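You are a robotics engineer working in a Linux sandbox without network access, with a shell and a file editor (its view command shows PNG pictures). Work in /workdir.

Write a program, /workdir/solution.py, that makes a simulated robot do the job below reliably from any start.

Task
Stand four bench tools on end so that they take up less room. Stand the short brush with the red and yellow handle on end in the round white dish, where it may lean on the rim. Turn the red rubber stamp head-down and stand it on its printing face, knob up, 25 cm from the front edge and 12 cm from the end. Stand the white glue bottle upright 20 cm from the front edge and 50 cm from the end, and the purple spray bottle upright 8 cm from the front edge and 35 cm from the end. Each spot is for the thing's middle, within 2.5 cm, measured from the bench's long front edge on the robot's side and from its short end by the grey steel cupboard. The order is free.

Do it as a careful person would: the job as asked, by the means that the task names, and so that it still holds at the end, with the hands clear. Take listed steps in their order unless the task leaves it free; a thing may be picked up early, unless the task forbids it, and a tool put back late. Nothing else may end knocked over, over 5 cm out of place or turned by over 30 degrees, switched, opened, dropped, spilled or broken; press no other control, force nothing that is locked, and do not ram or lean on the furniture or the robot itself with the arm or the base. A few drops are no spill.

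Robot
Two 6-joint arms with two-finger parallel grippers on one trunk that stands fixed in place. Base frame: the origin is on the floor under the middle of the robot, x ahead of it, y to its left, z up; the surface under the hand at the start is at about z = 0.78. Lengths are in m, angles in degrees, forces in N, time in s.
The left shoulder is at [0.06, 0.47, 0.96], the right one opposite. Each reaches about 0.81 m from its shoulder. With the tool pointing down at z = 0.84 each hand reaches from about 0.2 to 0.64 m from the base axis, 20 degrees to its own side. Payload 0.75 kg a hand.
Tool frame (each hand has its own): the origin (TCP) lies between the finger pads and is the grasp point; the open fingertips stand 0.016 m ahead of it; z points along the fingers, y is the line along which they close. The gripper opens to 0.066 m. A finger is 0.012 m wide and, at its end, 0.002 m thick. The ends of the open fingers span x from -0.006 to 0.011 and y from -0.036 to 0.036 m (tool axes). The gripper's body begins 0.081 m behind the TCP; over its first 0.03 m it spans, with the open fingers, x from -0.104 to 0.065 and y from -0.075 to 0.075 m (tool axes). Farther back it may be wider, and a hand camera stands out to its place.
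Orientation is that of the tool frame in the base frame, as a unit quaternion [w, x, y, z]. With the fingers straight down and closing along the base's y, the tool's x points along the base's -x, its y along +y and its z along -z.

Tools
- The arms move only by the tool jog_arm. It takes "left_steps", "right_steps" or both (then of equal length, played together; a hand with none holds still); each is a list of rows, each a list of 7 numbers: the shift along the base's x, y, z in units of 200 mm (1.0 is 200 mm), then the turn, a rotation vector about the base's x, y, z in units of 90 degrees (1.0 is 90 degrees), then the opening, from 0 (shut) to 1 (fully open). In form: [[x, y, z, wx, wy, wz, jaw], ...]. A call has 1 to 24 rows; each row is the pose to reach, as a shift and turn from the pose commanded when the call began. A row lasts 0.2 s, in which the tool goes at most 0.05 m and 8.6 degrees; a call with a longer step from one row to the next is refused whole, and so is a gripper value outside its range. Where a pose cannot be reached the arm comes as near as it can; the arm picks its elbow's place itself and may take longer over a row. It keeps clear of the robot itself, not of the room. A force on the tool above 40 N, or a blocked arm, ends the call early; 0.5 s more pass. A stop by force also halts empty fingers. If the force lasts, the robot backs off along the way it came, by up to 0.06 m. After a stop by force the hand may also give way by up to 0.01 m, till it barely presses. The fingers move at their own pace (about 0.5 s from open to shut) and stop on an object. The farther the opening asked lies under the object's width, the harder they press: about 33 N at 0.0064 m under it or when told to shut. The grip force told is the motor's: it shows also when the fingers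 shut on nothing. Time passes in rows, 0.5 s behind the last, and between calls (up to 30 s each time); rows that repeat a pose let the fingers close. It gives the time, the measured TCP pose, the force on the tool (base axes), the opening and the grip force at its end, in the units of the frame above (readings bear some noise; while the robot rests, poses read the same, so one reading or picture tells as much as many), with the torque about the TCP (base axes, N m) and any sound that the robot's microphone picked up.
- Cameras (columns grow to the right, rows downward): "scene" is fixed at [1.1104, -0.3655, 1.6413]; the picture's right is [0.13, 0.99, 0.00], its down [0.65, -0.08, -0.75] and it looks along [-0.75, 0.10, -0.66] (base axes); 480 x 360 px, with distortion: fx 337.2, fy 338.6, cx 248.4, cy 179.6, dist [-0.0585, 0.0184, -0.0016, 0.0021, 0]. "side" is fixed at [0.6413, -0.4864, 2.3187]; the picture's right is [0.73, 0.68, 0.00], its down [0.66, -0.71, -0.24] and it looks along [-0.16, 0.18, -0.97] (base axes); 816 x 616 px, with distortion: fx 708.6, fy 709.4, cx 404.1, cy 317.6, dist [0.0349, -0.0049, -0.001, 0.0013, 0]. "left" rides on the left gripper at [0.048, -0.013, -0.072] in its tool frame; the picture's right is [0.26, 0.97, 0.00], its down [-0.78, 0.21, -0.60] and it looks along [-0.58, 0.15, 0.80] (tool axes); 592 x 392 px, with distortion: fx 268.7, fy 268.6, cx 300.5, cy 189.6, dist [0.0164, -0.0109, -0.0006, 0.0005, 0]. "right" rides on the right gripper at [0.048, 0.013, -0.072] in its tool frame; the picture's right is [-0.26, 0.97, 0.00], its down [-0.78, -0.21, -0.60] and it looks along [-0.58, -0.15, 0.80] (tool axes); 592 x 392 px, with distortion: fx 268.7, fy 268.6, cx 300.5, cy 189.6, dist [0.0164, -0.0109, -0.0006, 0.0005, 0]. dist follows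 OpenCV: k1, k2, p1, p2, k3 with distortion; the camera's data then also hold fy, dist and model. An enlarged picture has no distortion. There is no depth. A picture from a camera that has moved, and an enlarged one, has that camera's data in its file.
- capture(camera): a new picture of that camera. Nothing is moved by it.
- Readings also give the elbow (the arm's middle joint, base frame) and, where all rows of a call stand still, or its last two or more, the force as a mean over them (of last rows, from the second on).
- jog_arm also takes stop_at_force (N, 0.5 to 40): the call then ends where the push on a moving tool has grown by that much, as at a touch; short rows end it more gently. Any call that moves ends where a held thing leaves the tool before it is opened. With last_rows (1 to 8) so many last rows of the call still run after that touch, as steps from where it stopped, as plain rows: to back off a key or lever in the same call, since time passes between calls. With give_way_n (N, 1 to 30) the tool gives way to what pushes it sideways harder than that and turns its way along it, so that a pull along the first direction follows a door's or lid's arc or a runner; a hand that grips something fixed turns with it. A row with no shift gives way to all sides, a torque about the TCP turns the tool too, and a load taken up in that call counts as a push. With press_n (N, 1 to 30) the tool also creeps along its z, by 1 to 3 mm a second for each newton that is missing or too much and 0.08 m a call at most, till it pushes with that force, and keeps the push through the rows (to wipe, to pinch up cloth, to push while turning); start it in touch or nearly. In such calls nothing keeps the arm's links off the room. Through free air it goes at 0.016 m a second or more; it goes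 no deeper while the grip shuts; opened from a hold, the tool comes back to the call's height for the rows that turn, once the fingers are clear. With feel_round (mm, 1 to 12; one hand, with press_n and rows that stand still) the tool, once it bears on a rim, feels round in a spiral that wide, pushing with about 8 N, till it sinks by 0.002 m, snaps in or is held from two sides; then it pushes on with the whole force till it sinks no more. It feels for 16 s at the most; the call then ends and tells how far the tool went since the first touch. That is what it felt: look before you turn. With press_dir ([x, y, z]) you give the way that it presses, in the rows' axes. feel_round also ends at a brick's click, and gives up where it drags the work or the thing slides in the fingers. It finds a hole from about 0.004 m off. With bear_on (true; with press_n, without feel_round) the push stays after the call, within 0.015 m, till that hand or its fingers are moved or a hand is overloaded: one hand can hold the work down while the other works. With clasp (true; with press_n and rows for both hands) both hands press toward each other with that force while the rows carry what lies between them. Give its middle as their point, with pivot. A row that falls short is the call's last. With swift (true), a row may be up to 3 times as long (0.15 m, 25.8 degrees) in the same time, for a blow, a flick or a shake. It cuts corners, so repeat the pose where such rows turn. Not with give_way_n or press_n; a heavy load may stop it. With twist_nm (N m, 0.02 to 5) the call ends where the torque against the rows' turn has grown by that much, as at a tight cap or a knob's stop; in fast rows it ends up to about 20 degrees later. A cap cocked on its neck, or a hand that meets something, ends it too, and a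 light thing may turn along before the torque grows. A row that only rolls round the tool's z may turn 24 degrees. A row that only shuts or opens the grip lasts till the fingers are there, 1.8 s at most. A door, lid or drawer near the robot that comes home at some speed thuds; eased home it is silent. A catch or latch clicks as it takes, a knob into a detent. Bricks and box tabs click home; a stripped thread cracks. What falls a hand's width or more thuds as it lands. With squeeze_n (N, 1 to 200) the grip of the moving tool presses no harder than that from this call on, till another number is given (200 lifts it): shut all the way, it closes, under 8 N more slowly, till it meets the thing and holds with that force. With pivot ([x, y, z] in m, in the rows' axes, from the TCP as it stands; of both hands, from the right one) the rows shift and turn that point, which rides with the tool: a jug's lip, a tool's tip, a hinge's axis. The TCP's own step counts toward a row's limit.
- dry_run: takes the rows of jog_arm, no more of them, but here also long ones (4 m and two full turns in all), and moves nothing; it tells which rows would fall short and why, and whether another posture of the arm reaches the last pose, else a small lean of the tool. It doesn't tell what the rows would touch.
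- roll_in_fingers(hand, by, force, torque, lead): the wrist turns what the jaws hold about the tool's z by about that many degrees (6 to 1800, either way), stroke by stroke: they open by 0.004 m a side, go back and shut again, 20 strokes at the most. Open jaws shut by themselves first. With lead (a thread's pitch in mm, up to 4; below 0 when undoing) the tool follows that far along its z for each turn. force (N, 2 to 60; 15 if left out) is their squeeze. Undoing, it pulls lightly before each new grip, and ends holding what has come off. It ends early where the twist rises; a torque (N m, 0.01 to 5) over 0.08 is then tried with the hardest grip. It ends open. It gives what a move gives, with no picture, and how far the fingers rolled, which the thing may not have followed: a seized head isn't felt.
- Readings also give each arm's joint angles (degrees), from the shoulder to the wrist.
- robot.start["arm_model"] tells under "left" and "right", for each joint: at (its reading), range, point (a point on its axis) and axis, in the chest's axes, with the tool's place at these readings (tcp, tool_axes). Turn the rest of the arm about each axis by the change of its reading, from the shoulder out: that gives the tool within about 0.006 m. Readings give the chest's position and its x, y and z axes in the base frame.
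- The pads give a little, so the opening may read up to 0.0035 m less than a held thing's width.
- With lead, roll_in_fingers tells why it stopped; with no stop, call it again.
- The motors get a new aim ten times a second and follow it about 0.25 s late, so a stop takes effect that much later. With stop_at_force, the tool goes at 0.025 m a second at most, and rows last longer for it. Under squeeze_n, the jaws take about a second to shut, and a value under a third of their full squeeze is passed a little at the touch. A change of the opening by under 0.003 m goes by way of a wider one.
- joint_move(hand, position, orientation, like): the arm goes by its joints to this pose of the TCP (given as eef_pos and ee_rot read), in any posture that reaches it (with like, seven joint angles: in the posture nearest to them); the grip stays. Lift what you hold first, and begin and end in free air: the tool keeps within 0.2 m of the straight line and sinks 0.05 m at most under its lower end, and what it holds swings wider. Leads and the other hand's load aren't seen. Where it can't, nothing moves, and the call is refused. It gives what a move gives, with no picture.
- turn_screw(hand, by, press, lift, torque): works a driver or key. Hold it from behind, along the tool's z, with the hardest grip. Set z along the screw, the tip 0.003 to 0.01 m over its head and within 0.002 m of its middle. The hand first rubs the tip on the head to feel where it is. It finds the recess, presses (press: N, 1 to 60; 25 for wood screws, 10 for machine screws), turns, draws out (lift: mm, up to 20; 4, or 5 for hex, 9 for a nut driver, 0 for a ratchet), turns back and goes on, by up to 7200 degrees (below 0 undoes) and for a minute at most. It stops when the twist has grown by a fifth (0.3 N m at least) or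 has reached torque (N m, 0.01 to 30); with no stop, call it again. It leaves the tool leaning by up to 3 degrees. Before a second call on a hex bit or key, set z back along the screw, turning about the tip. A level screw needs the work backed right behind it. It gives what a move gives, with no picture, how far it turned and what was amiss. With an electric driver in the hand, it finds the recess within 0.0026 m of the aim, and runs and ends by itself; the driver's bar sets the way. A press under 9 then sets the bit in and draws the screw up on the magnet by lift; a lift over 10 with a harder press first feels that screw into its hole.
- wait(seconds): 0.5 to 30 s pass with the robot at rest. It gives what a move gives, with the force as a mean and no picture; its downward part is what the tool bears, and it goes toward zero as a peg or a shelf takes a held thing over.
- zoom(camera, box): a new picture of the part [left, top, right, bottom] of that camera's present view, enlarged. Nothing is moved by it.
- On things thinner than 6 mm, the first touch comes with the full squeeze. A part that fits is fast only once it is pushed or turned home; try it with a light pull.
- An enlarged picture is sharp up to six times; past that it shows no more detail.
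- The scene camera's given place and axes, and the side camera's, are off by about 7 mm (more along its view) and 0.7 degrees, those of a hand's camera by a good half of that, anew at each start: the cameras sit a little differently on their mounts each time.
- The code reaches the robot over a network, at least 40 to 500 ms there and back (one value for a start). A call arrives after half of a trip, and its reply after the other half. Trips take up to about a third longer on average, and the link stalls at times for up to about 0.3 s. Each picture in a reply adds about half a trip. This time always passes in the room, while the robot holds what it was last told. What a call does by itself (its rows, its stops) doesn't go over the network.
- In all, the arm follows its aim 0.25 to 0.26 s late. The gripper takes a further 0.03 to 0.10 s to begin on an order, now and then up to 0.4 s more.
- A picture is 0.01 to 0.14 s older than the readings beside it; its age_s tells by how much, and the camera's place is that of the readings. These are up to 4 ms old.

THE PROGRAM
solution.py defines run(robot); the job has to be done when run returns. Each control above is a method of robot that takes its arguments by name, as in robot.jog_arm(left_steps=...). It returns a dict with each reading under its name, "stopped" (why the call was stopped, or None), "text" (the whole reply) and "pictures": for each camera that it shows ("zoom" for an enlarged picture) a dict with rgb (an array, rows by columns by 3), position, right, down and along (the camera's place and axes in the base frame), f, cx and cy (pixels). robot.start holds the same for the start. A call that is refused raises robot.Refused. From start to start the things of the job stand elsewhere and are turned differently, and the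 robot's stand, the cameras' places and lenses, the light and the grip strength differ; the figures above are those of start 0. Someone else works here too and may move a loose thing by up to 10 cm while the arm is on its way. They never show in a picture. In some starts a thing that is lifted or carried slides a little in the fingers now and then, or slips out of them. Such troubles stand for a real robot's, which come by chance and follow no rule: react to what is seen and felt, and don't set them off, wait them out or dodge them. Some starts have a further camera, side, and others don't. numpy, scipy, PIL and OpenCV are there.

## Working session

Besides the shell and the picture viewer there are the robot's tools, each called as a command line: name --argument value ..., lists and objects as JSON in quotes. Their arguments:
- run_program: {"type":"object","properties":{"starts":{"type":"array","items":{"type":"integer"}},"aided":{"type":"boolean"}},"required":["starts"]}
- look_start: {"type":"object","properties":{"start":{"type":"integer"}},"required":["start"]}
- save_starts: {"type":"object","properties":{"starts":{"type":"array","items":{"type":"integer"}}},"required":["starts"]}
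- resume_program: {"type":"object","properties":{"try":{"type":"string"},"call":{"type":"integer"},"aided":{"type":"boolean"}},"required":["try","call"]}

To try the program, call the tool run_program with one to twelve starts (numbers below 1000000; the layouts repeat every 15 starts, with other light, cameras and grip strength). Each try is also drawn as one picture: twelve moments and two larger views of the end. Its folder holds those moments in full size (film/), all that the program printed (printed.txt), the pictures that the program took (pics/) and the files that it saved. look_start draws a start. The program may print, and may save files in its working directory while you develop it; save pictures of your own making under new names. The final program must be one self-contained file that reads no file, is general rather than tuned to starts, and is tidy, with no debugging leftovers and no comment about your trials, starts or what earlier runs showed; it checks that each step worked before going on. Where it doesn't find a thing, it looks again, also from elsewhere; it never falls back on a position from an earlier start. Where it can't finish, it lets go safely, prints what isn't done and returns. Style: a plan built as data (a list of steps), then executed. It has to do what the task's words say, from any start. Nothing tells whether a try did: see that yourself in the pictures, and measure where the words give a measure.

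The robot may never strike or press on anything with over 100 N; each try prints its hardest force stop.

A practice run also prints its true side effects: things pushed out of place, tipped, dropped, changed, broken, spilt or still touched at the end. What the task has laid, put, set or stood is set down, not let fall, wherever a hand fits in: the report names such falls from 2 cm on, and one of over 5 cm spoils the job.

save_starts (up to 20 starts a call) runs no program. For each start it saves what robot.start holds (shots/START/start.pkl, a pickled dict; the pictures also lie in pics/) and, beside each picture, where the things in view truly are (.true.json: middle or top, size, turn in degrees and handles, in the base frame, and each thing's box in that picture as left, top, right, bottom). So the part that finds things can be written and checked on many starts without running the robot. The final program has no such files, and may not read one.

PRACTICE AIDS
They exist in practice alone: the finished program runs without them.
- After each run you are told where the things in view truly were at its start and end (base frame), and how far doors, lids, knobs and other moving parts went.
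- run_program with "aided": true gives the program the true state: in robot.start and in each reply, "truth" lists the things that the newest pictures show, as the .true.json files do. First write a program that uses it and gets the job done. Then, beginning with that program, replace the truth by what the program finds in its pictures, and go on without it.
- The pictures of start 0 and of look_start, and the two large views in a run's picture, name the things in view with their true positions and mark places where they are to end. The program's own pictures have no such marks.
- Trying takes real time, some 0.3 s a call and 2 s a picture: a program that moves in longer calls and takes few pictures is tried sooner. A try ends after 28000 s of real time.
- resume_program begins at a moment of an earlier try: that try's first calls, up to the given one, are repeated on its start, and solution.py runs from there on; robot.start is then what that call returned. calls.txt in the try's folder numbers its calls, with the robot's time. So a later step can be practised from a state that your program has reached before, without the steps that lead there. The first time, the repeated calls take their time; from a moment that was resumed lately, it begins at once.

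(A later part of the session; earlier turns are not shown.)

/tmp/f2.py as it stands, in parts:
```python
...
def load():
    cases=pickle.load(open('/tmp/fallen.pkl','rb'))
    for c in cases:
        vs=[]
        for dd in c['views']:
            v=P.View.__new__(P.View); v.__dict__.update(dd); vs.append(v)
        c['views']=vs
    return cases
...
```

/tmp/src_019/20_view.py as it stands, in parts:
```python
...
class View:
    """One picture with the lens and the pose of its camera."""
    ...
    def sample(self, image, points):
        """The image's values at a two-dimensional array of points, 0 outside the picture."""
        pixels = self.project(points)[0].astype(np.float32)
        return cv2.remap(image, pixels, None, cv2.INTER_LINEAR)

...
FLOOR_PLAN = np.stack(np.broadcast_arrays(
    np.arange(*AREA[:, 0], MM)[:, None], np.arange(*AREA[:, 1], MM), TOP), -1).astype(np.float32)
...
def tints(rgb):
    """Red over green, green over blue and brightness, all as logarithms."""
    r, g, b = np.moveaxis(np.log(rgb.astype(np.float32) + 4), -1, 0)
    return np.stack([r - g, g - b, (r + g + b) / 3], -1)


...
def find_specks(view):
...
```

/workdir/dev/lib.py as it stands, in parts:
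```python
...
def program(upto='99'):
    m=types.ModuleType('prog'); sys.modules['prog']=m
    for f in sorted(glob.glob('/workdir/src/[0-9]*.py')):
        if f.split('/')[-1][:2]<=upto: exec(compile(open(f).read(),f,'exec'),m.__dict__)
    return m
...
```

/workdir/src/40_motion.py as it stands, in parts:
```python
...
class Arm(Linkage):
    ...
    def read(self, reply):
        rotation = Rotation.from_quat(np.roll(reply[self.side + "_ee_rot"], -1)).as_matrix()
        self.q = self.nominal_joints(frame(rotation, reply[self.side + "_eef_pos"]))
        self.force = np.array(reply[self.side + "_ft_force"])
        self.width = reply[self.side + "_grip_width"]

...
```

run_program --starts '[52,53,54,55,56,57,58,59]' --aided false

```text
start 52: the program ran to its end; ended at 645 s after 361 calls; force stops 0; side effects: none; picture: runs/019_start52/film.png
truly, at the start (base frame, m): suede brush middle [0.254, -0.03, 0.79], turned 106.0 degrees; dip dish top [0.415, -0.031, 0.788], turned 135.0 degrees; shoe cleaner spray middle [0.292, 0.28, 0.892], turned 0.0 degrees; bench end top [0.37, 0.11, 0.78], turned -90.0 degrees; pre-inked stamp middle [0.516, 0.121, 0.795], turned -91.0 degrees; glue bottle middle [0.354, -0.27, 0.867], turned -147.0 degrees; packing strip top [0.34, -0.47, 0.78], turned -90.0 degrees; shoe cleaner spray trigger middle [0.261, 0.28, 0.96], turned to -0.0 degrees (shut 0.0, open 20.0); short end of the ankle strap middle [0.511, -0.179, 0.866]; dipping dish middle [0.415, -0.031, 0.803], turned 135.0 degrees; short end of the ankle strap middle [0.512, -0.268, 0.866]; solid toe form middle [0.326, 0.12, 0.796], turned -90.0 degrees; parcel scale tare button middle [0.514, -0.07, 0.799], slid to -0.0 (shut 0.0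, open 0.002); ankle strap middle [0.548, -0.212, 0.843]; silver left shoe ankle chain middle [0.569, -0.219, 0.827], turned to 0.0 degrees (shut -70.0, open 70.0); ankle strap middle [0.544, -0.304, 0.841]
truly, at the end (base frame, m): suede brush middle [0.391, -0.023, 0.854], turned -14.0 degrees; dip dish top [0.411, -0.032, 0.788], turned 135.0 degrees; shoe cleaner spray middle [0.285, 0.003, 0.892], turned -60.0 degrees; bench end top [0.37, 0.11, 0.78], turned -90.0 degrees; pre-inked stamp middle [0.452, 0.226, 0.816], turned -1.0 degrees; glue bottle middle [0.406, -0.15, 0.867], turned -125.0 degrees; packing strip top [0.34, -0.47, 0.78], turned -90.0 degrees
truly, parts that move: shoe cleaner spray trigger turns from 0 (shut) to 20 (open) degrees: -0 at the start, -0 to -0 on the way, -0 at the end; parcel scale tare button slides from 0 (shut) to 2 (open) mm: -0 at the start, -0 to -0 on the way, -0 at the end; silver left shoe ankle chain turns from -70 (shut) to 70 (open) degrees: 0 at the start, 0 to 0 on the way, 0 at the end; silver right shoe ankle chain turns from -70 (shut) to 70 (open) degrees: 0 at the start, 0 to 0 on the way, 0 at the end; blower switch turns from -12 (shut) to 12 (open) degrees: -12 at the start, -12 to -12 on the way, -12 at the end; blower head turns from -30 (shut) to 25 (open) degrees: -0 at the start, -0 to -0 on the way, -0 at the end; heat dial turns from -45 (shut) to 45 (open) degrees: -45 at the start, -45 to -45 on the way, -45 at the end; print key slides from 0 (shut) to 2 (open) mm: -0 at the start, -0 to -0 on the way, -0 at the end

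start 53: the program ran to its end; ended at 563 s after 370 calls; force stops 0; side effects: none; picture: runs/019_start53/film.png
truly, at the start (base frame, m): suede brush middle [0.274, 0.035, 0.79], turned -53.0 degrees; dip dish top [0.4, -0.047, 0.788], turned -177.0 degrees; shoe cleaner spray middle [0.264, 0.286, 0.892], turned 0.0 degrees; bench end top [0.37, 0.11, 0.78], turned -90.0 degrees; pre-inked stamp middle [0.516, 0.121, 0.795], turned -91.0 degrees; glue bottle middle [0.305, -0.157, 0.867], turned -64.0 degrees; packing strip top [0.34, -0.47, 0.78], turned -90.0 degrees; shoe cleaner spray trigger middle [0.233, 0.286, 0.96], turned to -0.0 degrees (shut 0.0, open 20.0); short end of the ankle strap middle [0.511, -0.179, 0.866]; dipping dish middle [0.4, -0.047, 0.803], turned -177.0 degrees; solid toe form middle [0.326, 0.12, 0.796], turned -90.0 degrees; short end of the ankle strap middle [0.512, -0.268, 0.866]; parcel scale tare button middle [0.514, -0.07, 0.799], slid to -0.0 (shut 0.0, open 0.002); ankle strap middle [0.548, -0.212, 0.843]; silver left shoe ankle chain middle [0.569, -0.219, 0.827], turned to 0.0 degrees (shut -70.0, open 70.0); left party shoe middle [0.611, -0.185, 0.834], turned -86.0 degrees
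truly, at the end (base frame, m): suede brush middle [0.376, -0.035, 0.854], turned -27.0 degrees; dip dish top [0.396, -0.045, 0.788], turned -178.0 degrees; shoe cleaner spray middle [0.28, 0.003, 0.892], turned -62.0 degrees; bench end top [0.37, 0.11, 0.78], turned -90.0 degrees; pre-inked stamp middle [0.453, 0.228, 0.816], turned -60.0 degrees; glue bottle middle [0.401, -0.15, 0.867], turned -57.0 degrees; packing strip top [0.34, -0.47, 0.78], turned -90.0 degrees
truly, parts that move: shoe cleaner spray trigger turns from 0 (shut) to 20 (open) degrees: -0 at the start, -0 to -0 on the way, -0 at the end; parcel scale tare button slides from 0 (shut) to 2 (open) mm: -0 at the start, -0 to -0 on the way, -0 at the end; silver left shoe ankle chain turns from -70 (shut) to 70 (open) degrees: 0 at the start, 0 to 0 on the way, 0 at the end; silver right shoe ankle chain turns from -70 (shut) to 70 (open) degrees: 0 at the start, 0 to 0 on the way, 0 at the end; blower switch turns from -12 (shut) to 12 (open) degrees: -12 at the start, -12 to -12 on the way, -12 at the end; blower head turns from -30 (shut) to 25 (open) degrees: -0 at the start, -0 to -0 on the way, -0 at the end; heat dial turns from -45 (shut) to 45 (open) degrees: -45 at the start, -45 to -45 on the way, -45 at the end; print key slides from 0 (shut) to 2 (open) mm: -0 at the start, -0 to -0 on the way, -0 at the end

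start 54: the program ran to its end; ended at 556 s after 367 calls; force stops 0; side effects: none; picture: runs/019_start54/film.png
truly, at the start (base frame, m): suede brush middle [0.241, -0.049, 0.79], turned 71.0 degrees; dip dish top [0.41, 0.021, 0.788], turned -56.0 degrees; shoe cleaner spray middle [0.269, 0.226, 0.892], turned 0.0 degrees; bench end top [0.37, 0.16, 0.78], turned -90.0 degrees; pre-inked stamp middle [0.516, 0.171, 0.795], turned -91.0 degrees; glue bottle middle [0.335, -0.262, 0.867], turned -100.0 degrees; packing strip top [0.34, -0.42, 0.78], turned -90.0 degrees; shoe cleaner spray trigger middle [0.238, 0.226, 0.96], turned to -0.0 degrees (shut 0.0, open 20.0); dipping dish middle [0.41, 0.021, 0.803], turned -56.0 degrees; short end of the ankle strap middle [0.511, -0.129, 0.866]; solid toe form middle [0.326, 0.17, 0.796], turned -90.0 degrees; short end of the ankle strap middle [0.512, -0.218, 0.866]; parcel scale tare button middle [0.514, -0.02, 0.799], slid to -0.0 (shut 0.0, open 0.002); ankle strap middle [0.548, -0.162, 0.843]; silver left shoe ankle chain middle [0.569, -0.169, 0.827], turned to 0.0 degrees (shut -70.0, open 70.0); ankle strap middle [0.544, -0.254, 0.841]
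truly, at the end (base frame, m): suede brush middle [0.382, 0.004, 0.854], turned 30.0 degrees; dip dish top [0.406, 0.015, 0.788], turned -59.0 degrees; shoe cleaner spray middle [0.283, 0.046, 0.892], turned 16.0 degrees; bench end top [0.37, 0.16, 0.78], turned -90.0 degrees; pre-inked stamp middle [0.454, 0.278, 0.816], turned 179.0 degrees; glue bottle middle [0.408, -0.101, 0.867], turned -129.0 degrees; packing strip top [0.34, -0.42, 0.78], turned -90.0 degrees; lid of the front GOLD EU 36 box middle [0.289, -0.898, 0.938], turned -89.0 degrees
truly, parts that move: shoe cleaner spray trigger turns from 0 (shut) to 20 (open) degrees: -0 at the start, -0 to -0 on the way, -0 at the end; parcel scale tare button slides from 0 (shut) to 2 (open) mm: -0 at the start, -0 to -0 on the way, -0 at the end; silver left shoe ankle chain turns from -70 (shut) to 70 (open) degrees: 0 at the start, 0 to 0 on the way, 0 at the end; blower switch turns from -12 (shut) to 12 (open) degrees: -12 at the start, -12 to -12 on the way, -12 at the end; blower head turns from -30 (shut) to 25 (open) degrees: -0 at the start, -0 to -0 on the way, -0 at the end; heat dial turns from -45 (shut) to 45 (open) degrees: -45 at the start, -45 to -45 on the way, -45 at the end; silver right shoe ankle chain turns from -70 (shut) to 70 (open) degrees: 0 at the start, 0 to 0 on the way, 0 at the end; print key slides from 0 (shut) to 2 (open) mm: -0 at the start, -0 to -0 on the way, -0 at the end

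start 55: the program ran to its end; ended at 697 s after 324 calls; force stops 0; side effects: none; picture: runs/019_start55/film.png
truly, at the start (base frame, m): suede brush middle [0.299, 0.059, 0.79], turned -162.0 degrees; dip dish top [0.457, -0.032, 0.788], turned 30.0 degrees; shoe cleaner spray middle [0.349, 0.262, 0.892], turned 0.0 degrees; bench end top [0.42, 0.11, 0.78], turned -90.0 degrees; pre-inked stamp middle [0.566, 0.121, 0.795], turned -91.0 degrees; glue bottle middle [0.375, -0.295, 0.867], turned 153.0 degrees; packing strip top [0.39, -0.47, 0.78], turned -90.0 degrees; shoe cleaner spray trigger middle [0.318, 0.262, 0.96], turned to -0.0 degrees (shut 0.0, open 20.0); solid toe form middle [0.378, 0.121, 0.796], turned -89.0 degrees; dipping dish middle [0.457, -0.032, 0.803], turned 30.0 degrees; short end of the ankle strap middle [0.561, -0.179, 0.866]; short end of the ankle strap middle [0.562, -0.267, 0.866]; parcel scale tare button middle [0.564, -0.07, 0.799], slid to -0.0 (shut 0.0, open 0.002); ankle strap middle [0.598, -0.212, 0.843]; silver left shoe ankle chain middle [0.619, -0.219, 0.827], turned to 0.0 degrees (shut -70.0, open 70.0); ankle strap middle [0.594, -0.303, 0.841]
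truly, at the end (base frame, m): suede brush middle [0.299, 0.059, 0.79], turned -162.0 degrees; dip dish top [0.457, -0.032, 0.788], turned 30.0 degrees; shoe cleaner spray middle [0.349, 0.262, 0.892], turned 0.0 degrees; bench end top [0.42, 0.11, 0.78], turned -90.0 degrees; pre-inked stamp middle [0.566, 0.121, 0.795], turned -91.0 degrees; glue bottle middle [0.375, -0.295, 0.867], turned 153.0 degrees; packing strip top [0.39, -0.47, 0.78], turned -90.0 degrees; shoe cleaner spray trigger middle [0.318, 0.262, 0.96], turned to -0.0 degrees (shut 0.0, open 20.0)
truly, parts that move: shoe cleaner spray trigger turns from 0 (shut) to 20 (open) degrees: -0 at the start, -0 to -0 on the way, -0 at the end; parcel scale tare button slides from 0 (shut) to 2 (open) mm: -0 at the start, -0 to -0 on the way, -0 at the end; silver left shoe ankle chain turns from -70 (shut) to 70 (open) degrees: 0 at the start, 0 to 0 on the way, 0 at the end; heat dial turns from -45 (shut) to 45 (open) degrees: -45 at the start, -45 to -45 on the way, -45 at the end; blower switch turns from -12 (shut) to 12 (open) degrees: -12 at the start, -12 to -12 on the way, -12 at the end; blower head turns from -30 (shut) to 25 (open) degrees: -0 at the start, -0 to -0 on the way, -0 at the end; silver right shoe ankle chain turns from -70 (shut) to 70 (open) degrees: 0 at the start, 0 to 0 on the way, 0 at the end
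Setback: The number of observations cannot be determined on an empty distance matrix.
Setback: The number of observations cannot be determined on an empty distance matrix.
Setback: The number of observations cannot be determined on an empty distance matrix.
Setback: The number of observations cannot be determined on an empty distance matrix.
Setback: The number of observations cannot be determined on an empty distance matrix.
Setback: The number of observations cannot be determined on an empty distance matrix.
Setback: The number of observations cannot be determined on an empty distance matrix.
Setback: The number of observations cannot be determined on an empty distance matrix.
Not done: the brush does not stand in its place.
Not done: the glue bottle does not stand in its place.
Not done: the spray bottle does not stand in its place.
Not done: the stamp does not stand in its place.

start 56: the program ran to its end; ended at 531 s after 353 calls; force stops 0; side effects: none; picture: runs/019_start56/film.png
truly, at the start (base frame, m): suede brush middle [0.291, 0.08, 0.79], turned -128.0 degrees; dip dish top [0.453, 0.043, 0.788], turned -19.0 degrees; shoe cleaner spray middle [0.316, 0.263, 0.892], turned 0.0 degrees; bench end top [0.42, 0.16, 0.78], turned -90.0 degrees; pre-inked stamp middle [0.566, 0.171, 0.795], turned -91.0 degrees; glue bottle middle [0.374, -0.254, 0.867], turned -164.0 degrees; packing strip top [0.39, -0.42, 0.78], turned -90.0 degrees; shoe cleaner spray trigger middle [0.285, 0.263, 0.96], turned to -0.0 degrees (shut 0.0, open 20.0); short end of the ankle strap middle [0.561, -0.129, 0.866]; short end of the ankle strap middle [0.562, -0.218, 0.866]; dipping dish middle [0.453, 0.043, 0.803], turned -19.0 degrees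; solid toe form middle [0.376, 0.17, 0.796], turned -90.0 degrees; ankle strap middle [0.598, -0.162, 0.843]; parcel scale tare button middle [0.564, -0.02, 0.799], slid to -0.0 (shut 0.0, open 0.002); ankle strap middle [0.594, -0.254, 0.841]; silver left shoe ankle chain middle [0.619, -0.169, 0.827], turned to 0.0 degrees (shut -70.0, open 70.0)
truly, at the end (base frame, m): suede brush middle [0.428, 0.034, 0.854], turned 14.0 degrees; dip dish top [0.449, 0.041, 0.788], turned -18.0 degrees; shoe cleaner spray middle [0.335, 0.051, 0.892], turned -61.0 degrees; bench end top [0.42, 0.16, 0.78], turned -90.0 degrees; pre-inked stamp middle [0.503, 0.278, 0.816], turned -61.0 degrees; glue bottle middle [0.456, -0.1, 0.867], turned -120.0 degrees; packing strip top [0.39, -0.42, 0.78], turned -90.0 degrees; lid of the front GOLD EU 36 box middle [0.339, -0.898, 0.938], turned -89.0 degrees
truly, parts that move: shoe cleaner spray trigger turns from 0 (shut) to 20 (open) degrees: -0 at the start, -0 to -0 on the way, -0 at the end; parcel scale tare button slides from 0 (shut) to 2 (open) mm: -0 at the start, -0 to -0 on the way, -0 at the end; silver left shoe ankle chain turns from -70 (shut) to 70 (open) degrees: 0 at the start, 0 to 0 on the way, 0 at the end; silver right shoe ankle chain turns from -70 (shut) to 70 (open) degrees: 0 at the start, 0 to 0 on the way, 0 at the end; blower switch turns from -12 (shut) to 12 (open) degrees: -12 at the start, -12 to -12 on the way, -12 at the end; heat dial turns from -45 (shut) to 45 (open) degrees: -45 at the start, -45 to -45 on the way, -45 at the end; blower head turns from -30 (shut) to 25 (open) degrees: -0 at the start, -0 to -0 on the way, -0 at the end; print key slides from 0 (shut) to 2 (open) mm: -0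 at the start, -0 to -0 on the way, -0 at the end

start 57: the program ran to its end; ended at 504 s after 322 calls; force stops 0; side effects: none; picture: runs/019_start57/film.png
truly, at the start (base frame, m): suede brush middle [0.339, -0.066, 0.79], turned 174.0 degrees; dip dish top [0.468, -0.003, 0.788], turned 176.0 degrees; shoe cleaner spray middle [0.304, 0.183, 0.892], turned 0.0 degrees; bench end top [0.42, 0.11, 0.78], turned -90.0 degrees; pre-inked stamp middle [0.566, 0.121, 0.795], turned -91.0 degrees; glue bottle middle [0.37, -0.36, 0.867], turned 2.0 degrees; packing strip top [0.39, -0.47, 0.78], turned -90.0 degrees; shoe cleaner spray trigger middle [0.273, 0.183, 0.96], turned to -0.0 degrees (shut 0.0, open 20.0); solid toe form middle [0.376, 0.12, 0.796], turned -90.0 degrees; dipping dish middle [0.468, -0.003, 0.803], turned 176.0 degrees; short end of the ankle strap middle [0.561, -0.179, 0.866]; short end of the ankle strap middle [0.562, -0.267, 0.866]; parcel scale tare button middle [0.564, -0.07, 0.799], slid to -0.0 (shut 0.0, open 0.002); ankle strap middle [0.598, -0.212, 0.843]; blower switch middle [0.689, 0.16, 0.836], turned to -12.0 degrees (shut -12.0, open 12.0); silver left shoe ankle chain middle [0.619, -0.219, 0.827], turned to 0.0 degrees (shut -70.0, open 70.0)
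truly, at the end (base frame, m): suede brush middle [0.44, -0.007, 0.854], turned 17.0 degrees; dip dish top [0.459, -0.005, 0.788], turned 176.0 degrees; shoe cleaner spray middle [0.332, -0.002, 0.892], turned -61.0 degrees; bench end top [0.42, 0.11, 0.78], turned -90.0 degrees; pre-inked stamp middle [0.505, 0.226, 0.816], turned -75.0 degrees; glue bottle middle [0.457, -0.149, 0.867], turned 55.0 degrees; packing strip top [0.39, -0.47, 0.78], turned -90.0 degrees
truly, parts that move: shoe cleaner spray trigger turns from 0 (shut) to 20 (open) degrees: -0 at the start, -0 to -0 on the way, -0 at the end; parcel scale tare button slides from 0 (shut) to 2 (open) mm: -0 at the start, -0 to -0 on the way, -0 at the end; blower switch turns from -12 (shut) to 12 (open) degrees: -12 at the start, -12 to -12 on the way, -12 at the end; silver left shoe ankle chain turns from -70 (shut) to 70 (open) degrees: 0 at the start, 0 to 0 on the way, 0 at the end; heat dial turns from -45 (shut) to 45 (open) degrees: -45 at the start, -45 to -45 on the way, -45 at the end; blower head turns from -30 (shut) to 25 (open) degrees: -0 at the start, -0 to -0 on the way, -0 at the end; silver right shoe ankle chain turns from -70 (shut) to 70 (open) degrees: 0 at the start, 0 to 0 on the way, 0 at the end

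start 58: the program ran to its end; ended at 482 s after 310 calls; force stops 0; side effects: none; picture: runs/019_start58/film.png
truly, at the start (base frame, m): suede brush middle [0.337, 0.054, 0.79], turned 78.0 degrees; dip dish top [0.465, -0.015, 0.788], turned -26.0 degrees; shoe cleaner spray middle [0.334, 0.218, 0.892], turned 0.0 degrees; bench end top [0.42, 0.11, 0.78], turned -90.0 degrees; pre-inked stamp middle [0.566, 0.121, 0.795], turned -91.0 degrees; glue bottle middle [0.372, -0.15, 0.867], turned 19.0 degrees; packing strip top [0.39, -0.47, 0.78], turned -90.0 degrees; shoe cleaner spray trigger middle [0.303, 0.218, 0.96], turned to -0.0 degrees (shut 0.0, open 20.0); solid toe form middle [0.423, 0.126, 0.796], turned -90.0 degrees; dipping dish middle [0.465, -0.015, 0.803], turned -26.0 degrees; short end of the ankle strap middle [0.561, -0.179, 0.866]; short end of the ankle strap middle [0.562, -0.268, 0.866]; parcel scale tare button middle [0.564, -0.07, 0.799], slid to -0.0 (shut 0.0, open 0.002); heat dial middle [0.688, 0.235, 0.84], turned to -45.0 degrees (shut -45.0, open 45.0); ankle strap middle [0.598, -0.212, 0.843]; blower switch middle [0.69, 0.16, 0.836], turned to -12.0 degrees (shut -12.0, open 12.0)
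truly, at the end (base frame, m): suede brush middle [0.429, -0.006, 0.854], turned -16.0 degrees; dip dish top [0.455, -0.013, 0.788], turned -26.0 degrees; shoe cleaner spray middle [0.333, 0.004, 0.892], turned -47.0 degrees; bench end top [0.42, 0.11, 0.78], turned -90.0 degrees; pre-inked stamp middle [0.503, 0.228, 0.816], turned -61.0 degrees; glue bottle middle [0.454, -0.146, 0.867], turned 9.0 degrees; packing strip top [0.39, -0.47, 0.78], turned -90.0 degrees
truly, parts that move: shoe cleaner spray trigger turns from 0 (shut) to 20 (open) degrees: -0 at the start, -0 to -0 on the way, -0 at the end; parcel scale tare button slides from 0 (shut) to 2 (open) mm: -0 at the start, -0 to -0 on the way, -0 at the end; heat dial turns from -45 (shut) to 45 (open) degrees: -45 at the start, -45 to -45 on the way, -45 at the end; blower switch turns from -12 (shut) to 12 (open) degrees: -12 at the start, -12 to -12 on the way, -12 at the end; silver left shoe ankle chain turns from -70 (shut) to 70 (open) degrees: 0 at the start, 0 to 0 on the way, 0 at the end; blower head turns from -30 (shut) to 25 (open) degrees: -0 at the start, -0 to -0 on the way, -0 at the end; blower fan turns from 0 (shut) to 360 (open) degrees: 0 at the start, 0 to 0 on the way, 0 at the end; silver right shoe ankle chain turns from -70 (shut) to 70 (open) degrees: 0 at the start, 0 to 0 on the way, 0 at the end

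start 59: the program ran to its end; ended at 528 s after 329 calls; force stops 0; side effects: none; picture: runs/019_start59/film.png
truly, at the start (base frame, m): suede brush middle [0.288, -0.081, 0.79], turned 78.0 degrees; dip dish top [0.413, -0.026, 0.788], turned -160.0 degrees; shoe cleaner spray middle [0.294, 0.27, 0.892], turned 0.0 degrees; bench end top [0.37, 0.11, 0.78], turned -90.0 degrees; pre-inked stamp middle [0.516, 0.121, 0.795], turned -91.0 degrees; glue bottle middle [0.346, -0.201, 0.867], turned 62.0 degrees; packing strip top [0.34, -0.47, 0.78], turned -90.0 degrees; shoe cleaner spray trigger middle [0.263, 0.27, 0.96], turned to -0.0 degrees (shut 0.0, open 20.0); dipping dish middle [0.413, -0.026, 0.803], turned -160.0 degrees; short end of the ankle strap middle [0.511, -0.179, 0.866]; parcel scale tare button middle [0.514, -0.07, 0.799], slid to -0.0 (shut 0.0, open 0.002); short end of the ankle strap middle [0.512, -0.267, 0.866]; ankle strap middle [0.548, -0.212, 0.843]; solid toe form middle [0.326, 0.12, 0.796], turned -90.0 degrees; silver left shoe ankle chain middle [0.569, -0.219, 0.827], turned to 0.0 degrees (shut -70.0, open 70.0); left party shoe middle [0.611, -0.185, 0.834], turned -86.0 degrees
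truly, at the end (base frame, m): suede brush middle [0.386, -0.032, 0.854], turned 18.0 degrees; dip dish top [0.407, -0.028, 0.788], turned -161.0 degrees; shoe cleaner spray middle [0.287, 0.0, 0.892], turned -60.0 degrees; bench end top [0.37, 0.11, 0.78], turned -90.0 degrees; pre-inked stamp middle [0.454, 0.229, 0.816], turned -60.0 degrees; glue bottle middle [0.411, -0.146, 0.867], turned 75.0 degrees; packing strip top [0.34, -0.47, 0.78], turned -90.0 degrees
truly, parts that move: shoe cleaner spray trigger turns from 0 (shut) to 20 (open) degrees: -0 at the start, -0 to -0 on the way, -0 at the end; parcel scale tare button slides from 0 (shut) to 2 (open) mm: -0 at the start, -0 to -0 on the way, -0 at the end; silver left shoe ankle chain turns from -70 (shut) to 70 (open) degrees: 0 at the start, 0 to 0 on the way, 0 at the end; silver right shoe ankle chain turns from -70 (shut) to 70 (open) degrees: 0 at the start, 0 to 0 on the way, 0 at the end; blower switch turns from -12 (shut) to 12 (open) degrees: -12 at the start, -12 to -12 on the way, -12 at the end; blower head turns from -30 (shut) to 25 (open) degrees: -0 at the start, -0 to -0 on the way, -0 at the end; heat dial turns from -45 (shut) to 45 (open) degrees: -45 at the start, -45 to -45 on the way, -45 at the end; print key slides from 0 (shut) to 2 (open) mm: -0 at the start, -0 to -0 on the way, -0 at the end
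```

```bash
cd /workdir; ls runs/019_start55 runs/019_start55/pics | head -40; head -30 runs/019_start55/calls.txt | cut -c1-160
```

```text
runs/019_start55:
calls.txt
film
film.png
pics
printed.txt
solution.py

runs/019_start55/pics:
000_left.json
000_left.png
000_right.json
000_right.png
000_scene.json
000_scene.png
000_side.json
000_side.png
007_zoom.json
007_zoom.png
008_zoom.json
008_zoom.png
009_zoom.json
009_zoom.png
010_zoom.json
010_zoom.png
011_zoom.json
011_zoom.png
012_zoom.json
012_zoom.png
018_left.json
018_left.png
022_left.json
022_left.png
027_left.json
027_left.png
030_left.json
030_left.png
032_left.json
032_left.png
041_right.json
1 4.3 s jog_arm
2 5.7 s jog_arm
3 9.9 s jog_arm
4 11.0 s jog_arm
5 11.1 s zoom
6 11.2 s zoom
7 11.3 s zoom
8 11.4 s zoom
9 11.6 s zoom
10 11.8 s zoom
11 16.7 s jog_arm
12 20.9 s jog_arm
13 24.1 s jog_arm
14 24.1 s capture
15 28.6 s jog_arm
16 29.4 s jog_arm
17 29.5 s capture
18 33.9 s jog_arm
19 38.1 s jog_arm
20 39.3 s jog_arm
21 39.4 s capture
22 43.1 s jog_arm
23 43.2 s capture
24 47.2 s jog_arm
25 47.2 s capture
26 51.6 s jog_arm
27 54.0 s jog_arm
28 58.2 s jog_arm
29 62.4 s jog_arm
30 65.5 s jog_arm
```

View /workdir/runs/019_start55/film.png

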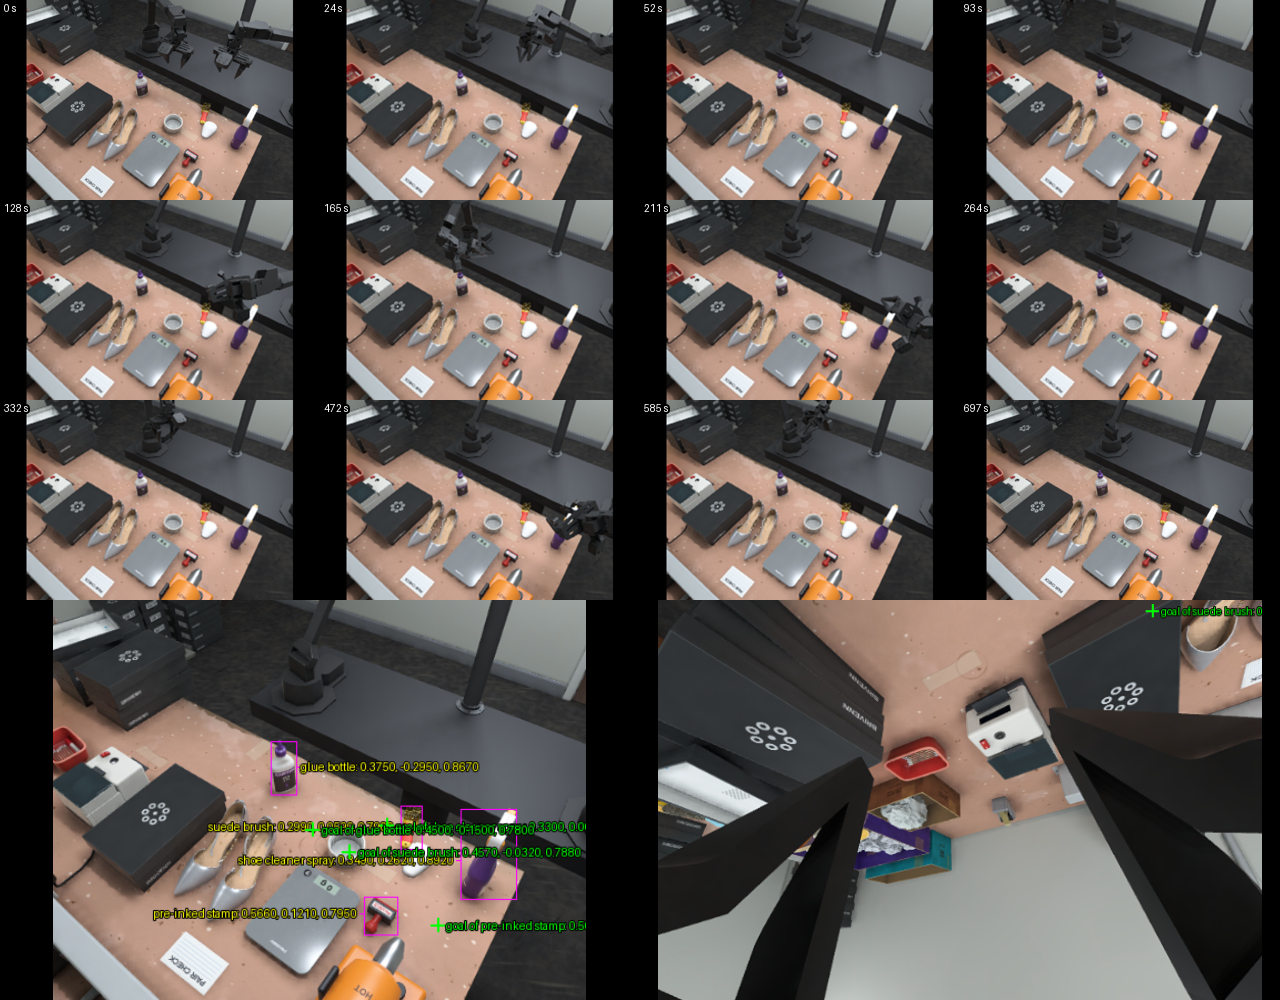

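```bash
cd /workdir; cat > dev/files.py <<'EOF'
"""pictures of an untraced run, as the program's views"""
import glob,json,cv2,numpy as np
def pic(f):
    j=json.load(open(f[:-4]+'.json')); j['rgb']=cv2.imread(f)[:,:,::-1].copy(); return j
def files(run): return sorted(glob.glob(f'/workdir/runs/{run}/pics/*.png'),key=lambda f:int(f.split('/')[-1].split('_')[0]))
EOF
python3 - <<'EOF'
from dev.lib import *
from dev.files import *
P=program()
print(open('runs/019_start55/pics/000_scene.json').read()[:900]); print(open('runs/019_start55/pics/007_zoom.json').read()[:900])
for run in ('019_start55','019_start56'):
  for f in files(run)[4:20]:
    p=pic(f)
    try:
        v=P.View('x',p); s=P.find_specks(v)
        print(f[-30:],v.size,v.focal,v.tint,len(s.signs))
    except Exception as e: print(f,e); break
EOF
```

```text
{"position": [0.9538, 0.2596, 1.6534], "right": [-0.5792, 0.8152, 0.0], "down": [0.6191, 0.4399, -0.6506], "along": [-0.5303, -0.3768, -0.7595], "f": 378.4, "cx": 248.4, "cy": 179.6, "fy": 380.0, "dist": [-0.0585, 0.0184, -0.0016, 0.0021, 0], "model": "radial", "age_s": 0.121}
{"position": [0.9538, 0.2596, 1.6534], "right": [-0.5792, 0.8152, 0.0], "down": [0.6191, 0.4399, -0.6506], "along": [-0.5303, -0.3768, -0.7595], "f": 815.8, "cx": 337.6, "cy": 187.7, "age_s": 0.122}
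/019_start55/pics/007_zoom.png [480 358] [815.8 815.8] [0.23 0.18 5.  ] 0
/019_start55/pics/008_zoom.png [480 358] [696.8 696.8] [0.23 0.18 5.  ] 0
/019_start55/pics/009_zoom.png [480 358] [671.7 671.7] [0.157 0.27  5.144] 0
/019_start55/pics/010_zoom.png [816 612] [1304.4 1304.4] [0.181 0.102 5.137] 188
/019_start55/pics/011_zoom.png [816 612] [1364.3 1364.3] [0.183 0.1   5.156] 148
/019_start55/pics/012_zoom.png [816 612] [1385.6 1385.6] [0.185 0.102 5.161] 97
/019_start55/pics/018_left.png [592 392] [268.7 268.6] [0.221 0.104 5.28 ] 88
/019_start55/pics/022_left.png [592 392] [268.7 268.6] [0.226 0.106 5.223] 97
/019_start55/pics/027_left.png [592 392] [268.7 268.6] [0.228 0.109 5.215] 102
/019_start55/pics/030_left.png [592 392] [268.7 268.6] [0.228 0.11  5.225] 90
/019_start55/pics/032_left.png [592 392] [268.7 268.6] [0.219 0.106 5.317] 113
019_start55/pics/041_right.png [592 392] [268.7 268.6] [0.215 0.117 5.099] 117
019_start55/pics/045_right.png [592 392] [268.7 268.6] [0.216 0.118 5.168] 162
019_start55/pics/050_right.png [592 392] [268.7 268.6] [0.217 0.118 5.145] 108
019_start55/pics/052_right.png [592 392] [268.7 268.6] [0.213 0.117 5.074] 118
019_start55/pics/055_right.png [592 392] [268.7 268.6] [0.215 0.118 5.121] 138
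/019_start56/pics/005_zoom.png [480 358] [783. 783.] [0.228 0.192 5.051] 178
/019_start56/pics/006_zoom.png [480 358] [849.1 849.1] [0.232 0.192 5.062] 143
/019_start56/pics/007_zoom.png [480 358] [913.4 913.4] [0.237 0.195 5.07 ] 65
/019_start56/pics/008_zoom.png [816 612] [1540. 1540.] [0.266 0.24  4.881] 166
/019_start56/pics/009_zoom.png [816 612] [1547.8 1547.8] [0.268 0.239 4.894] 170
/019_start56/pics/010_zoom.png [816 612] [1530.4 1530.4] [0.271 0.24  4.899] 91
/019_start56/pics/016_left.png [592 392] [268.7 268.6] [0.213 0.167 5.212] 103
/019_start56/pics/020_left.png [592 392] [268.7 268.6] [0.214 0.176 5.04 ] 124
/019_start56/pics/025_left.png [592 392] [268.7 268.6] [0.212 0.174 5.075] 105
/019_start56/pics/027_left.png [592 392] [268.7 268.6] [0.214 0.18  5.113] 101
/019_start56/pics/030_left.png [592 392] [268.7 268.6] [0.213 0.175 5.054] 152
019_start56/pics/038_right.png [592 392] [268.7 268.6] [0.215 0.195 5.016] 134
019_start56/pics/042_right.png [592 392] [268.7 268.6] [0.219 0.197 4.906] 169
019_start56/pics/048_right.png [592 392] [268.7 268.6] [0.22  0.2   4.946] 106
019_start56/pics/050_right.png [592 392] [268.7 268.6] [0.216 0.195 4.935] 121
019_start56/pics/053_right.png [592 392] [268.7 268.6] [0.217 0.197 4.994] 153
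```

```bash
cd /workdir; python3 - <<'EOF'
from dev.lib import *
from dev.files import *
P=program()
fs=['000_scene','007_zoom','008_zoom','009_zoom']
ims=[pic(f'runs/019_start55/pics/{f}.png') for f in fs]
for p in ims:
    v=P.View('x',p)
    plan=v.sample(v.rgb,P.FLOOR_PLAN)
    t=P.tints(plan[120:200,400:560].reshape(-1,3))
    print(np.percentile(t,[10,50,90],axis=0))
cv2.imwrite('v/a.png',np.vstack([np.hstack([cv2.resize(i['rgb'],(480,360)) for i in ims[:2]]),np.hstack([cv2.resize(i['rgb'],(480,360)) for i in ims[2:]])])[:,:,::-1])
EOF
ls shots | wc -l; ls shots | sort -n | tr '\n' ' '
```

```text
[[-0.223 -0.131  3.86 ]
 [-0.054 -0.012  4.706]
 [-0.006  0.026  5.083]]
[[-0.228 -0.138  3.81 ]
 [-0.053 -0.017  4.798]
 [-0.006  0.03   5.159]]
[[-0.228 -0.137  3.803]
 [-0.054 -0.012  4.782]
 [-0.006  0.03   5.147]]
[[-0.218 -0.124  1.386]
 [-0.029  0.     4.568]
 [ 0.     0.024  5.159]]
55
0 1 2 3 4 5 6 7 8 9 10 11 12 13 14 15 16 17 18 19 20 21 22 23 24 25 26 27 28 29 30 31 32 33 34 1001 2002 3003 4004 5005 6006 7007 8008 9009 10010 123456 234567 345678 456789 567890 678901 789012 890123 901234 999999 
```

View /workdir/v/a.png

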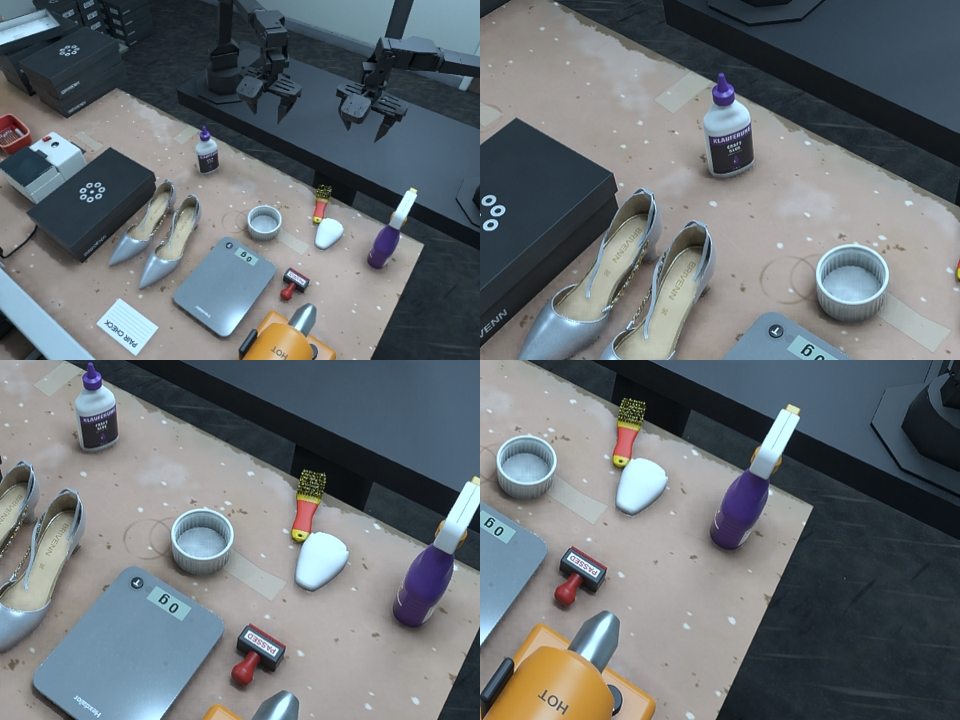

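save_starts --starts '[2010,2011,2012,2013,2014,2015,2016,2017,2018,2019,2020,2021,2022,2023,2024,2025,2026,2027,2028,2029]'

```text
shots/2010: start.pkl, pics/000_scene.true.json, pics/000_right.true.json, pics/000_left.true.json, pics/000_side.true.json
shots/2011: start.pkl, pics/000_scene.true.json, pics/000_right.true.json, pics/000_left.true.json, pics/000_side.true.json
shots/2012: start.pkl, pics/000_scene.true.json, pics/000_right.true.json, pics/000_left.true.json, pics/000_side.true.json
shots/2013: start.pkl, pics/000_scene.true.json, pics/000_right.true.json, pics/000_left.true.json, pics/000_side.true.json
shots/2014: start.pkl, pics/000_scene.true.json, pics/000_right.true.json, pics/000_left.true.json, pics/000_side.true.json
shots/2015: start.pkl, pics/000_scene.true.json, pics/000_right.true.json, pics/000_left.true.json, pics/000_side.true.json
shots/2016: start.pkl, pics/000_scene.true.json, pics/000_right.true.json, pics/000_left.true.json, pics/000_side.true.json
shots/2017: start.pkl, pics/000_scene.true.json, pics/000_right.true.json, pics/000_left.true.json, pics/000_side.true.json
shots/2018: start.pkl, pics/000_scene.true.json, pics/000_right.true.json, pics/000_left.true.json, pics/000_side.true.json
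shots/2019: start.pkl, pics/000_scene.true.json, pics/000_right.true.json, pics/000_left.true.json, pics/000_side.true.json
shots/2020: start.pkl, pics/000_scene.true.json, pics/000_right.true.json, pics/000_left.true.json, pics/000_side.true.json
shots/2021: start.pkl, pics/000_scene.true.json, pics/000_right.true.json, pics/000_left.true.json, pics/000_side.true.json
shots/2022: start.pkl, pics/000_scene.true.json, pics/000_right.true.json, pics/000_left.true.json, pics/000_side.true.json
shots/2023: start.pkl, pics/000_scene.true.json, pics/000_right.true.json, pics/000_left.true.json, pics/000_side.true.json
shots/2024: start.pkl, pics/000_scene.true.json, pics/000_right.true.json, pics/000_left.true.json, pics/000_side.true.json
shots/2025: start.pkl, pics/000_scene.true.json, pics/000_right.true.json, pics/000_left.true.json, pics/000_side.true.json
shots/2026: start.pkl, pics/000_scene.true.json, pics/000_right.true.json, pics/000_left.true.json, pics/000_side.true.json
shots/2027: start.pkl, pics/000_scene.true.json, pics/000_right.true.json, pics/000_left.true.json, pics/000_side.true.json
shots/2028: start.pkl, pics/000_scene.true.json, pics/000_right.true.json, pics/000_left.true.json, pics/000_side.true.json
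shots/2029: start.pkl, pics/000_scene.true.json, pics/000_right.true.json, pics/000_left.true.json, pics/000_side.true.json
```

save_starts --starts '[2030,2031,2032,2033,2034,2035,2036,2037,2038,2039,2040,2041,2042,2043,2044,2045,2046,2047,2048,2049]'

```text
shots/2030: start.pkl, pics/000_scene.true.json, pics/000_right.true.json, pics/000_left.true.json, pics/000_side.true.json
shots/2031: start.pkl, pics/000_scene.true.json, pics/000_right.true.json, pics/000_left.true.json, pics/000_side.true.json
shots/2032: start.pkl, pics/000_scene.true.json, pics/000_right.true.json, pics/000_left.true.json, pics/000_side.true.json
shots/2033: start.pkl, pics/000_scene.true.json, pics/000_right.true.json, pics/000_left.true.json, pics/000_side.true.json
shots/2034: start.pkl, pics/000_scene.true.json, pics/000_right.true.json, pics/000_left.true.json, pics/000_side.true.json
shots/2035: start.pkl, pics/000_scene.true.json, pics/000_right.true.json, pics/000_left.true.json, pics/000_side.true.json
shots/2036: start.pkl, pics/000_scene.true.json, pics/000_right.true.json, pics/000_left.true.json, pics/000_side.true.json
shots/2037: start.pkl, pics/000_scene.true.json, pics/000_right.true.json, pics/000_left.true.json, pics/000_side.true.json
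shots/2038: start.pkl, pics/000_scene.true.json, pics/000_right.true.json, pics/000_left.true.json, pics/000_side.true.json
shots/2039: start.pkl, pics/000_scene.true.json, pics/000_right.true.json, pics/000_left.true.json, pics/000_side.true.json
shots/2040: start.pkl, pics/000_scene.true.json, pics/000_right.true.json, pics/000_left.true.json, pics/000_side.true.json
shots/2041: start.pkl, pics/000_scene.true.json, pics/000_right.true.json, pics/000_left.true.json, pics/000_side.true.json
shots/2042: start.pkl, pics/000_scene.true.json, pics/000_right.true.json, pics/000_left.true.json, pics/000_side.true.json
shots/2043: start.pkl, pics/000_scene.true.json, pics/000_right.true.json, pics/000_left.true.json, pics/000_side.true.json
shots/2044: start.pkl, pics/000_scene.true.json, pics/000_right.true.json, pics/000_left.true.json, pics/000_side.true.json
shots/2045: start.pkl, pics/000_scene.true.json, pics/000_right.true.json, pics/000_left.true.json, pics/000_side.true.json
shots/2046: start.pkl, pics/000_scene.true.json, pics/000_right.true.json, pics/000_left.true.json, pics/000_side.true.json
shots/2047: start.pkl, pics/000_scene.true.json, pics/000_right.true.json, pics/000_left.true.json, pics/000_side.true.json
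shots/2048: start.pkl, pics/000_scene.true.json, pics/000_right.true.json, pics/000_left.true.json, pics/000_side.true.json
shots/2049: start.pkl, pics/000_scene.true.json, pics/000_right.true.json, pics/000_left.true.json, pics/000_side.true.json
```

save_starts --starts '[2050,2051,2052,2053,2054,2055,2056,2057,2058,2059,2060,2061,2062,2063,2064,2065,2066,2067,2068,2069]'

```text
shots/2050: start.pkl, pics/000_scene.true.json, pics/000_right.true.json, pics/000_left.true.json, pics/000_side.true.json
shots/2051: start.pkl, pics/000_scene.true.json, pics/000_right.true.json, pics/000_left.true.json, pics/000_side.true.json
shots/2052: start.pkl, pics/000_scene.true.json, pics/000_right.true.json, pics/000_left.true.json, pics/000_side.true.json
shots/2053: start.pkl, pics/000_scene.true.json, pics/000_right.true.json, pics/000_left.true.json, pics/000_side.true.json
shots/2054: start.pkl, pics/000_scene.true.json, pics/000_right.true.json, pics/000_left.true.json, pics/000_side.true.json
shots/2055: start.pkl, pics/000_scene.true.json, pics/000_right.true.json, pics/000_left.true.json, pics/000_side.true.json
shots/2056: start.pkl, pics/000_scene.true.json, pics/000_right.true.json, pics/000_left.true.json, pics/000_side.true.json
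shots/2057: start.pkl, pics/000_scene.true.json, pics/000_right.true.json, pics/000_left.true.json, pics/000_side.true.json
shots/2058: start.pkl, pics/000_scene.true.json, pics/000_right.true.json, pics/000_left.true.json, pics/000_side.true.json
shots/2059: start.pkl, pics/000_scene.true.json, pics/000_right.true.json, pics/000_left.true.json, pics/000_side.true.json
shots/2060: start.pkl, pics/000_scene.true.json, pics/000_right.true.json, pics/000_left.true.json, pics/000_side.true.json
shots/2061: start.pkl, pics/000_scene.true.json, pics/000_right.true.json, pics/000_left.true.json, pics/000_side.true.json
shots/2062: start.pkl, pics/000_scene.true.json, pics/000_right.true.json, pics/000_left.true.json, pics/000_side.true.json
shots/2063: start.pkl, pics/000_scene.true.json, pics/000_right.true.json, pics/000_left.true.json, pics/000_side.true.json
shots/2064: start.pkl, pics/000_scene.true.json, pics/000_right.true.json, pics/000_left.true.json, pics/000_side.true.json
shots/2065: start.pkl, pics/000_scene.true.json, pics/000_right.true.json, pics/000_left.true.json, pics/000_side.true.json
shots/2066: start.pkl, pics/000_scene.true.json, pics/000_right.true.json, pics/000_left.true.json, pics/000_side.true.json
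shots/2067: start.pkl, pics/000_scene.true.json, pics/000_right.true.json, pics/000_left.true.json, pics/000_side.true.json
shots/2068: start.pkl, pics/000_scene.true.json, pics/000_right.true.json, pics/000_left.true.json, pics/000_side.true.json
shots/2069: start.pkl, pics/000_scene.true.json, pics/000_right.true.json, pics/000_left.true.json, pics/000_side.true.json
```

save_starts --starts '[2070,2071,2072,2073,2074,2075,2076,2077,2078,2079,2080,2081,2082,2083,2084,2085,2086,2087,2088,55]'

```text
shots/2070: start.pkl, pics/000_scene.true.json, pics/000_right.true.json, pics/000_left.true.json, pics/000_side.true.json
shots/2071: start.pkl, pics/000_scene.true.json, pics/000_right.true.json, pics/000_left.true.json, pics/000_side.true.json
shots/2072: start.pkl, pics/000_scene.true.json, pics/000_right.true.json, pics/000_left.true.json, pics/000_side.true.json
shots/2073: start.pkl, pics/000_scene.true.json, pics/000_right.true.json, pics/000_left.true.json, pics/000_side.true.json
shots/2074: start.pkl, pics/000_scene.true.json, pics/000_right.true.json, pics/000_left.true.json, pics/000_side.true.json
shots/2075: start.pkl, pics/000_scene.true.json, pics/000_right.true.json, pics/000_left.true.json, pics/000_side.true.json
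shots/2076: start.pkl, pics/000_scene.true.json, pics/000_right.true.json, pics/000_left.true.json, pics/000_side.true.json
shots/2077: start.pkl, pics/000_scene.true.json, pics/000_right.true.json, pics/000_left.true.json, pics/000_side.true.json
shots/2078: start.pkl, pics/000_scene.true.json, pics/000_right.true.json, pics/000_left.true.json, pics/000_side.true.json
shots/2079: start.pkl, pics/000_scene.true.json, pics/000_right.true.json, pics/000_left.true.json, pics/000_side.true.json
shots/2080: start.pkl, pics/000_scene.true.json, pics/000_right.true.json, pics/000_left.true.json, pics/000_side.true.json
shots/2081: start.pkl, pics/000_scene.true.json, pics/000_right.true.json, pics/000_left.true.json, pics/000_side.true.json
shots/2082: start.pkl, pics/000_scene.true.json, pics/000_right.true.json, pics/000_left.true.json, pics/000_side.true.json
shots/2083: start.pkl, pics/000_scene.true.json, pics/000_right.true.json, pics/000_left.true.json, pics/000_side.true.json
shots/2084: start.pkl, pics/000_scene.true.json, pics/000_right.true.json, pics/000_left.true.json, pics/000_side.true.json
shots/2085: start.pkl, pics/000_scene.true.json, pics/000_right.true.json, pics/000_left.true.json, pics/000_side.true.json
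shots/2086: start.pkl, pics/000_scene.true.json, pics/000_right.true.json, pics/000_left.true.json, pics/000_side.true.json
shots/2087: start.pkl, pics/000_scene.true.json, pics/000_right.true.json, pics/000_left.true.json, pics/000_side.true.json
shots/2088: start.pkl, pics/000_scene.true.json, pics/000_right.true.json, pics/000_left.true.json, pics/000_side.true.json
shots/55: start.pkl, pics/000_scene.true.json, pics/000_right.true.json, pics/000_left.true.json, pics/000_side.true.json
```

```bash
cd /workdir; cat > /tmp/t1.py <<'EOF'
from dev.lib import *
from scipy import ndimage
import os
P=program()
rows=[]
for s in sorted(map(int,os.listdir('shots'))):
    st=pickle.load(open(f'shots/{s}/start.pkl','rb'))
    for c,p in st['pictures'].items():
        v=P.View(c,p)
        plan=v.sample(cv2.GaussianBlur(v.rgb,(0,0),1.5),P.FLOOR_PLAN[170:450:2,250:850:2].copy())
        t=P.tints(plan).reshape(-1,3); t=t[t[:,2]>4.0]
        h,a,b=np.histogram2d(t[:,0],t[:,1],120,[[-.4,.8],[-.4,.8]])
        h=ndimage.gaussian_filter(h,2.5); i,j=np.unravel_index(h.argmax(),h.shape)
        m=np.array([a[i],b[j]])+.005
        sel=(abs(t[:,:2]-m)<0.06).all(1)
        rows.append((s,c,*np.median(t[sel],0),*v.tint,sel.mean(),np.mean(plan.reshape(-1,3)[:,0]>=254)))
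pickle.dump(rows,open('/tmp/tints.pkl','wb'))
for c in ('scene','side','left','right'):
    r=np.array([x[2:] for x in rows if x[1]==c]); print(c,len(r)); print(np.percentile(r[:,[0,1,2,6,7]],[0,2,10,50,90,98,100],axis=0).T)
print('old differs')
for x in rows:
    if abs(np.array(x[2:4])-x[5:7]).max()>0.025: print(x[0],x[1],np.array(x[2:]))
EOF
PYTHONPATH=. python3 /tmp/t1.py
```

```text
Traceback (most recent call last):
  File "/tmp/t1.py", line 1, in <module>
    from dev.lib import *
  File "/workdir/dev/lib.py", line 2, in <module>
    import glob,sys,types,pickle,json,numpy as np,cv2
ModuleNotFoundError: No module named 'cv2'
```

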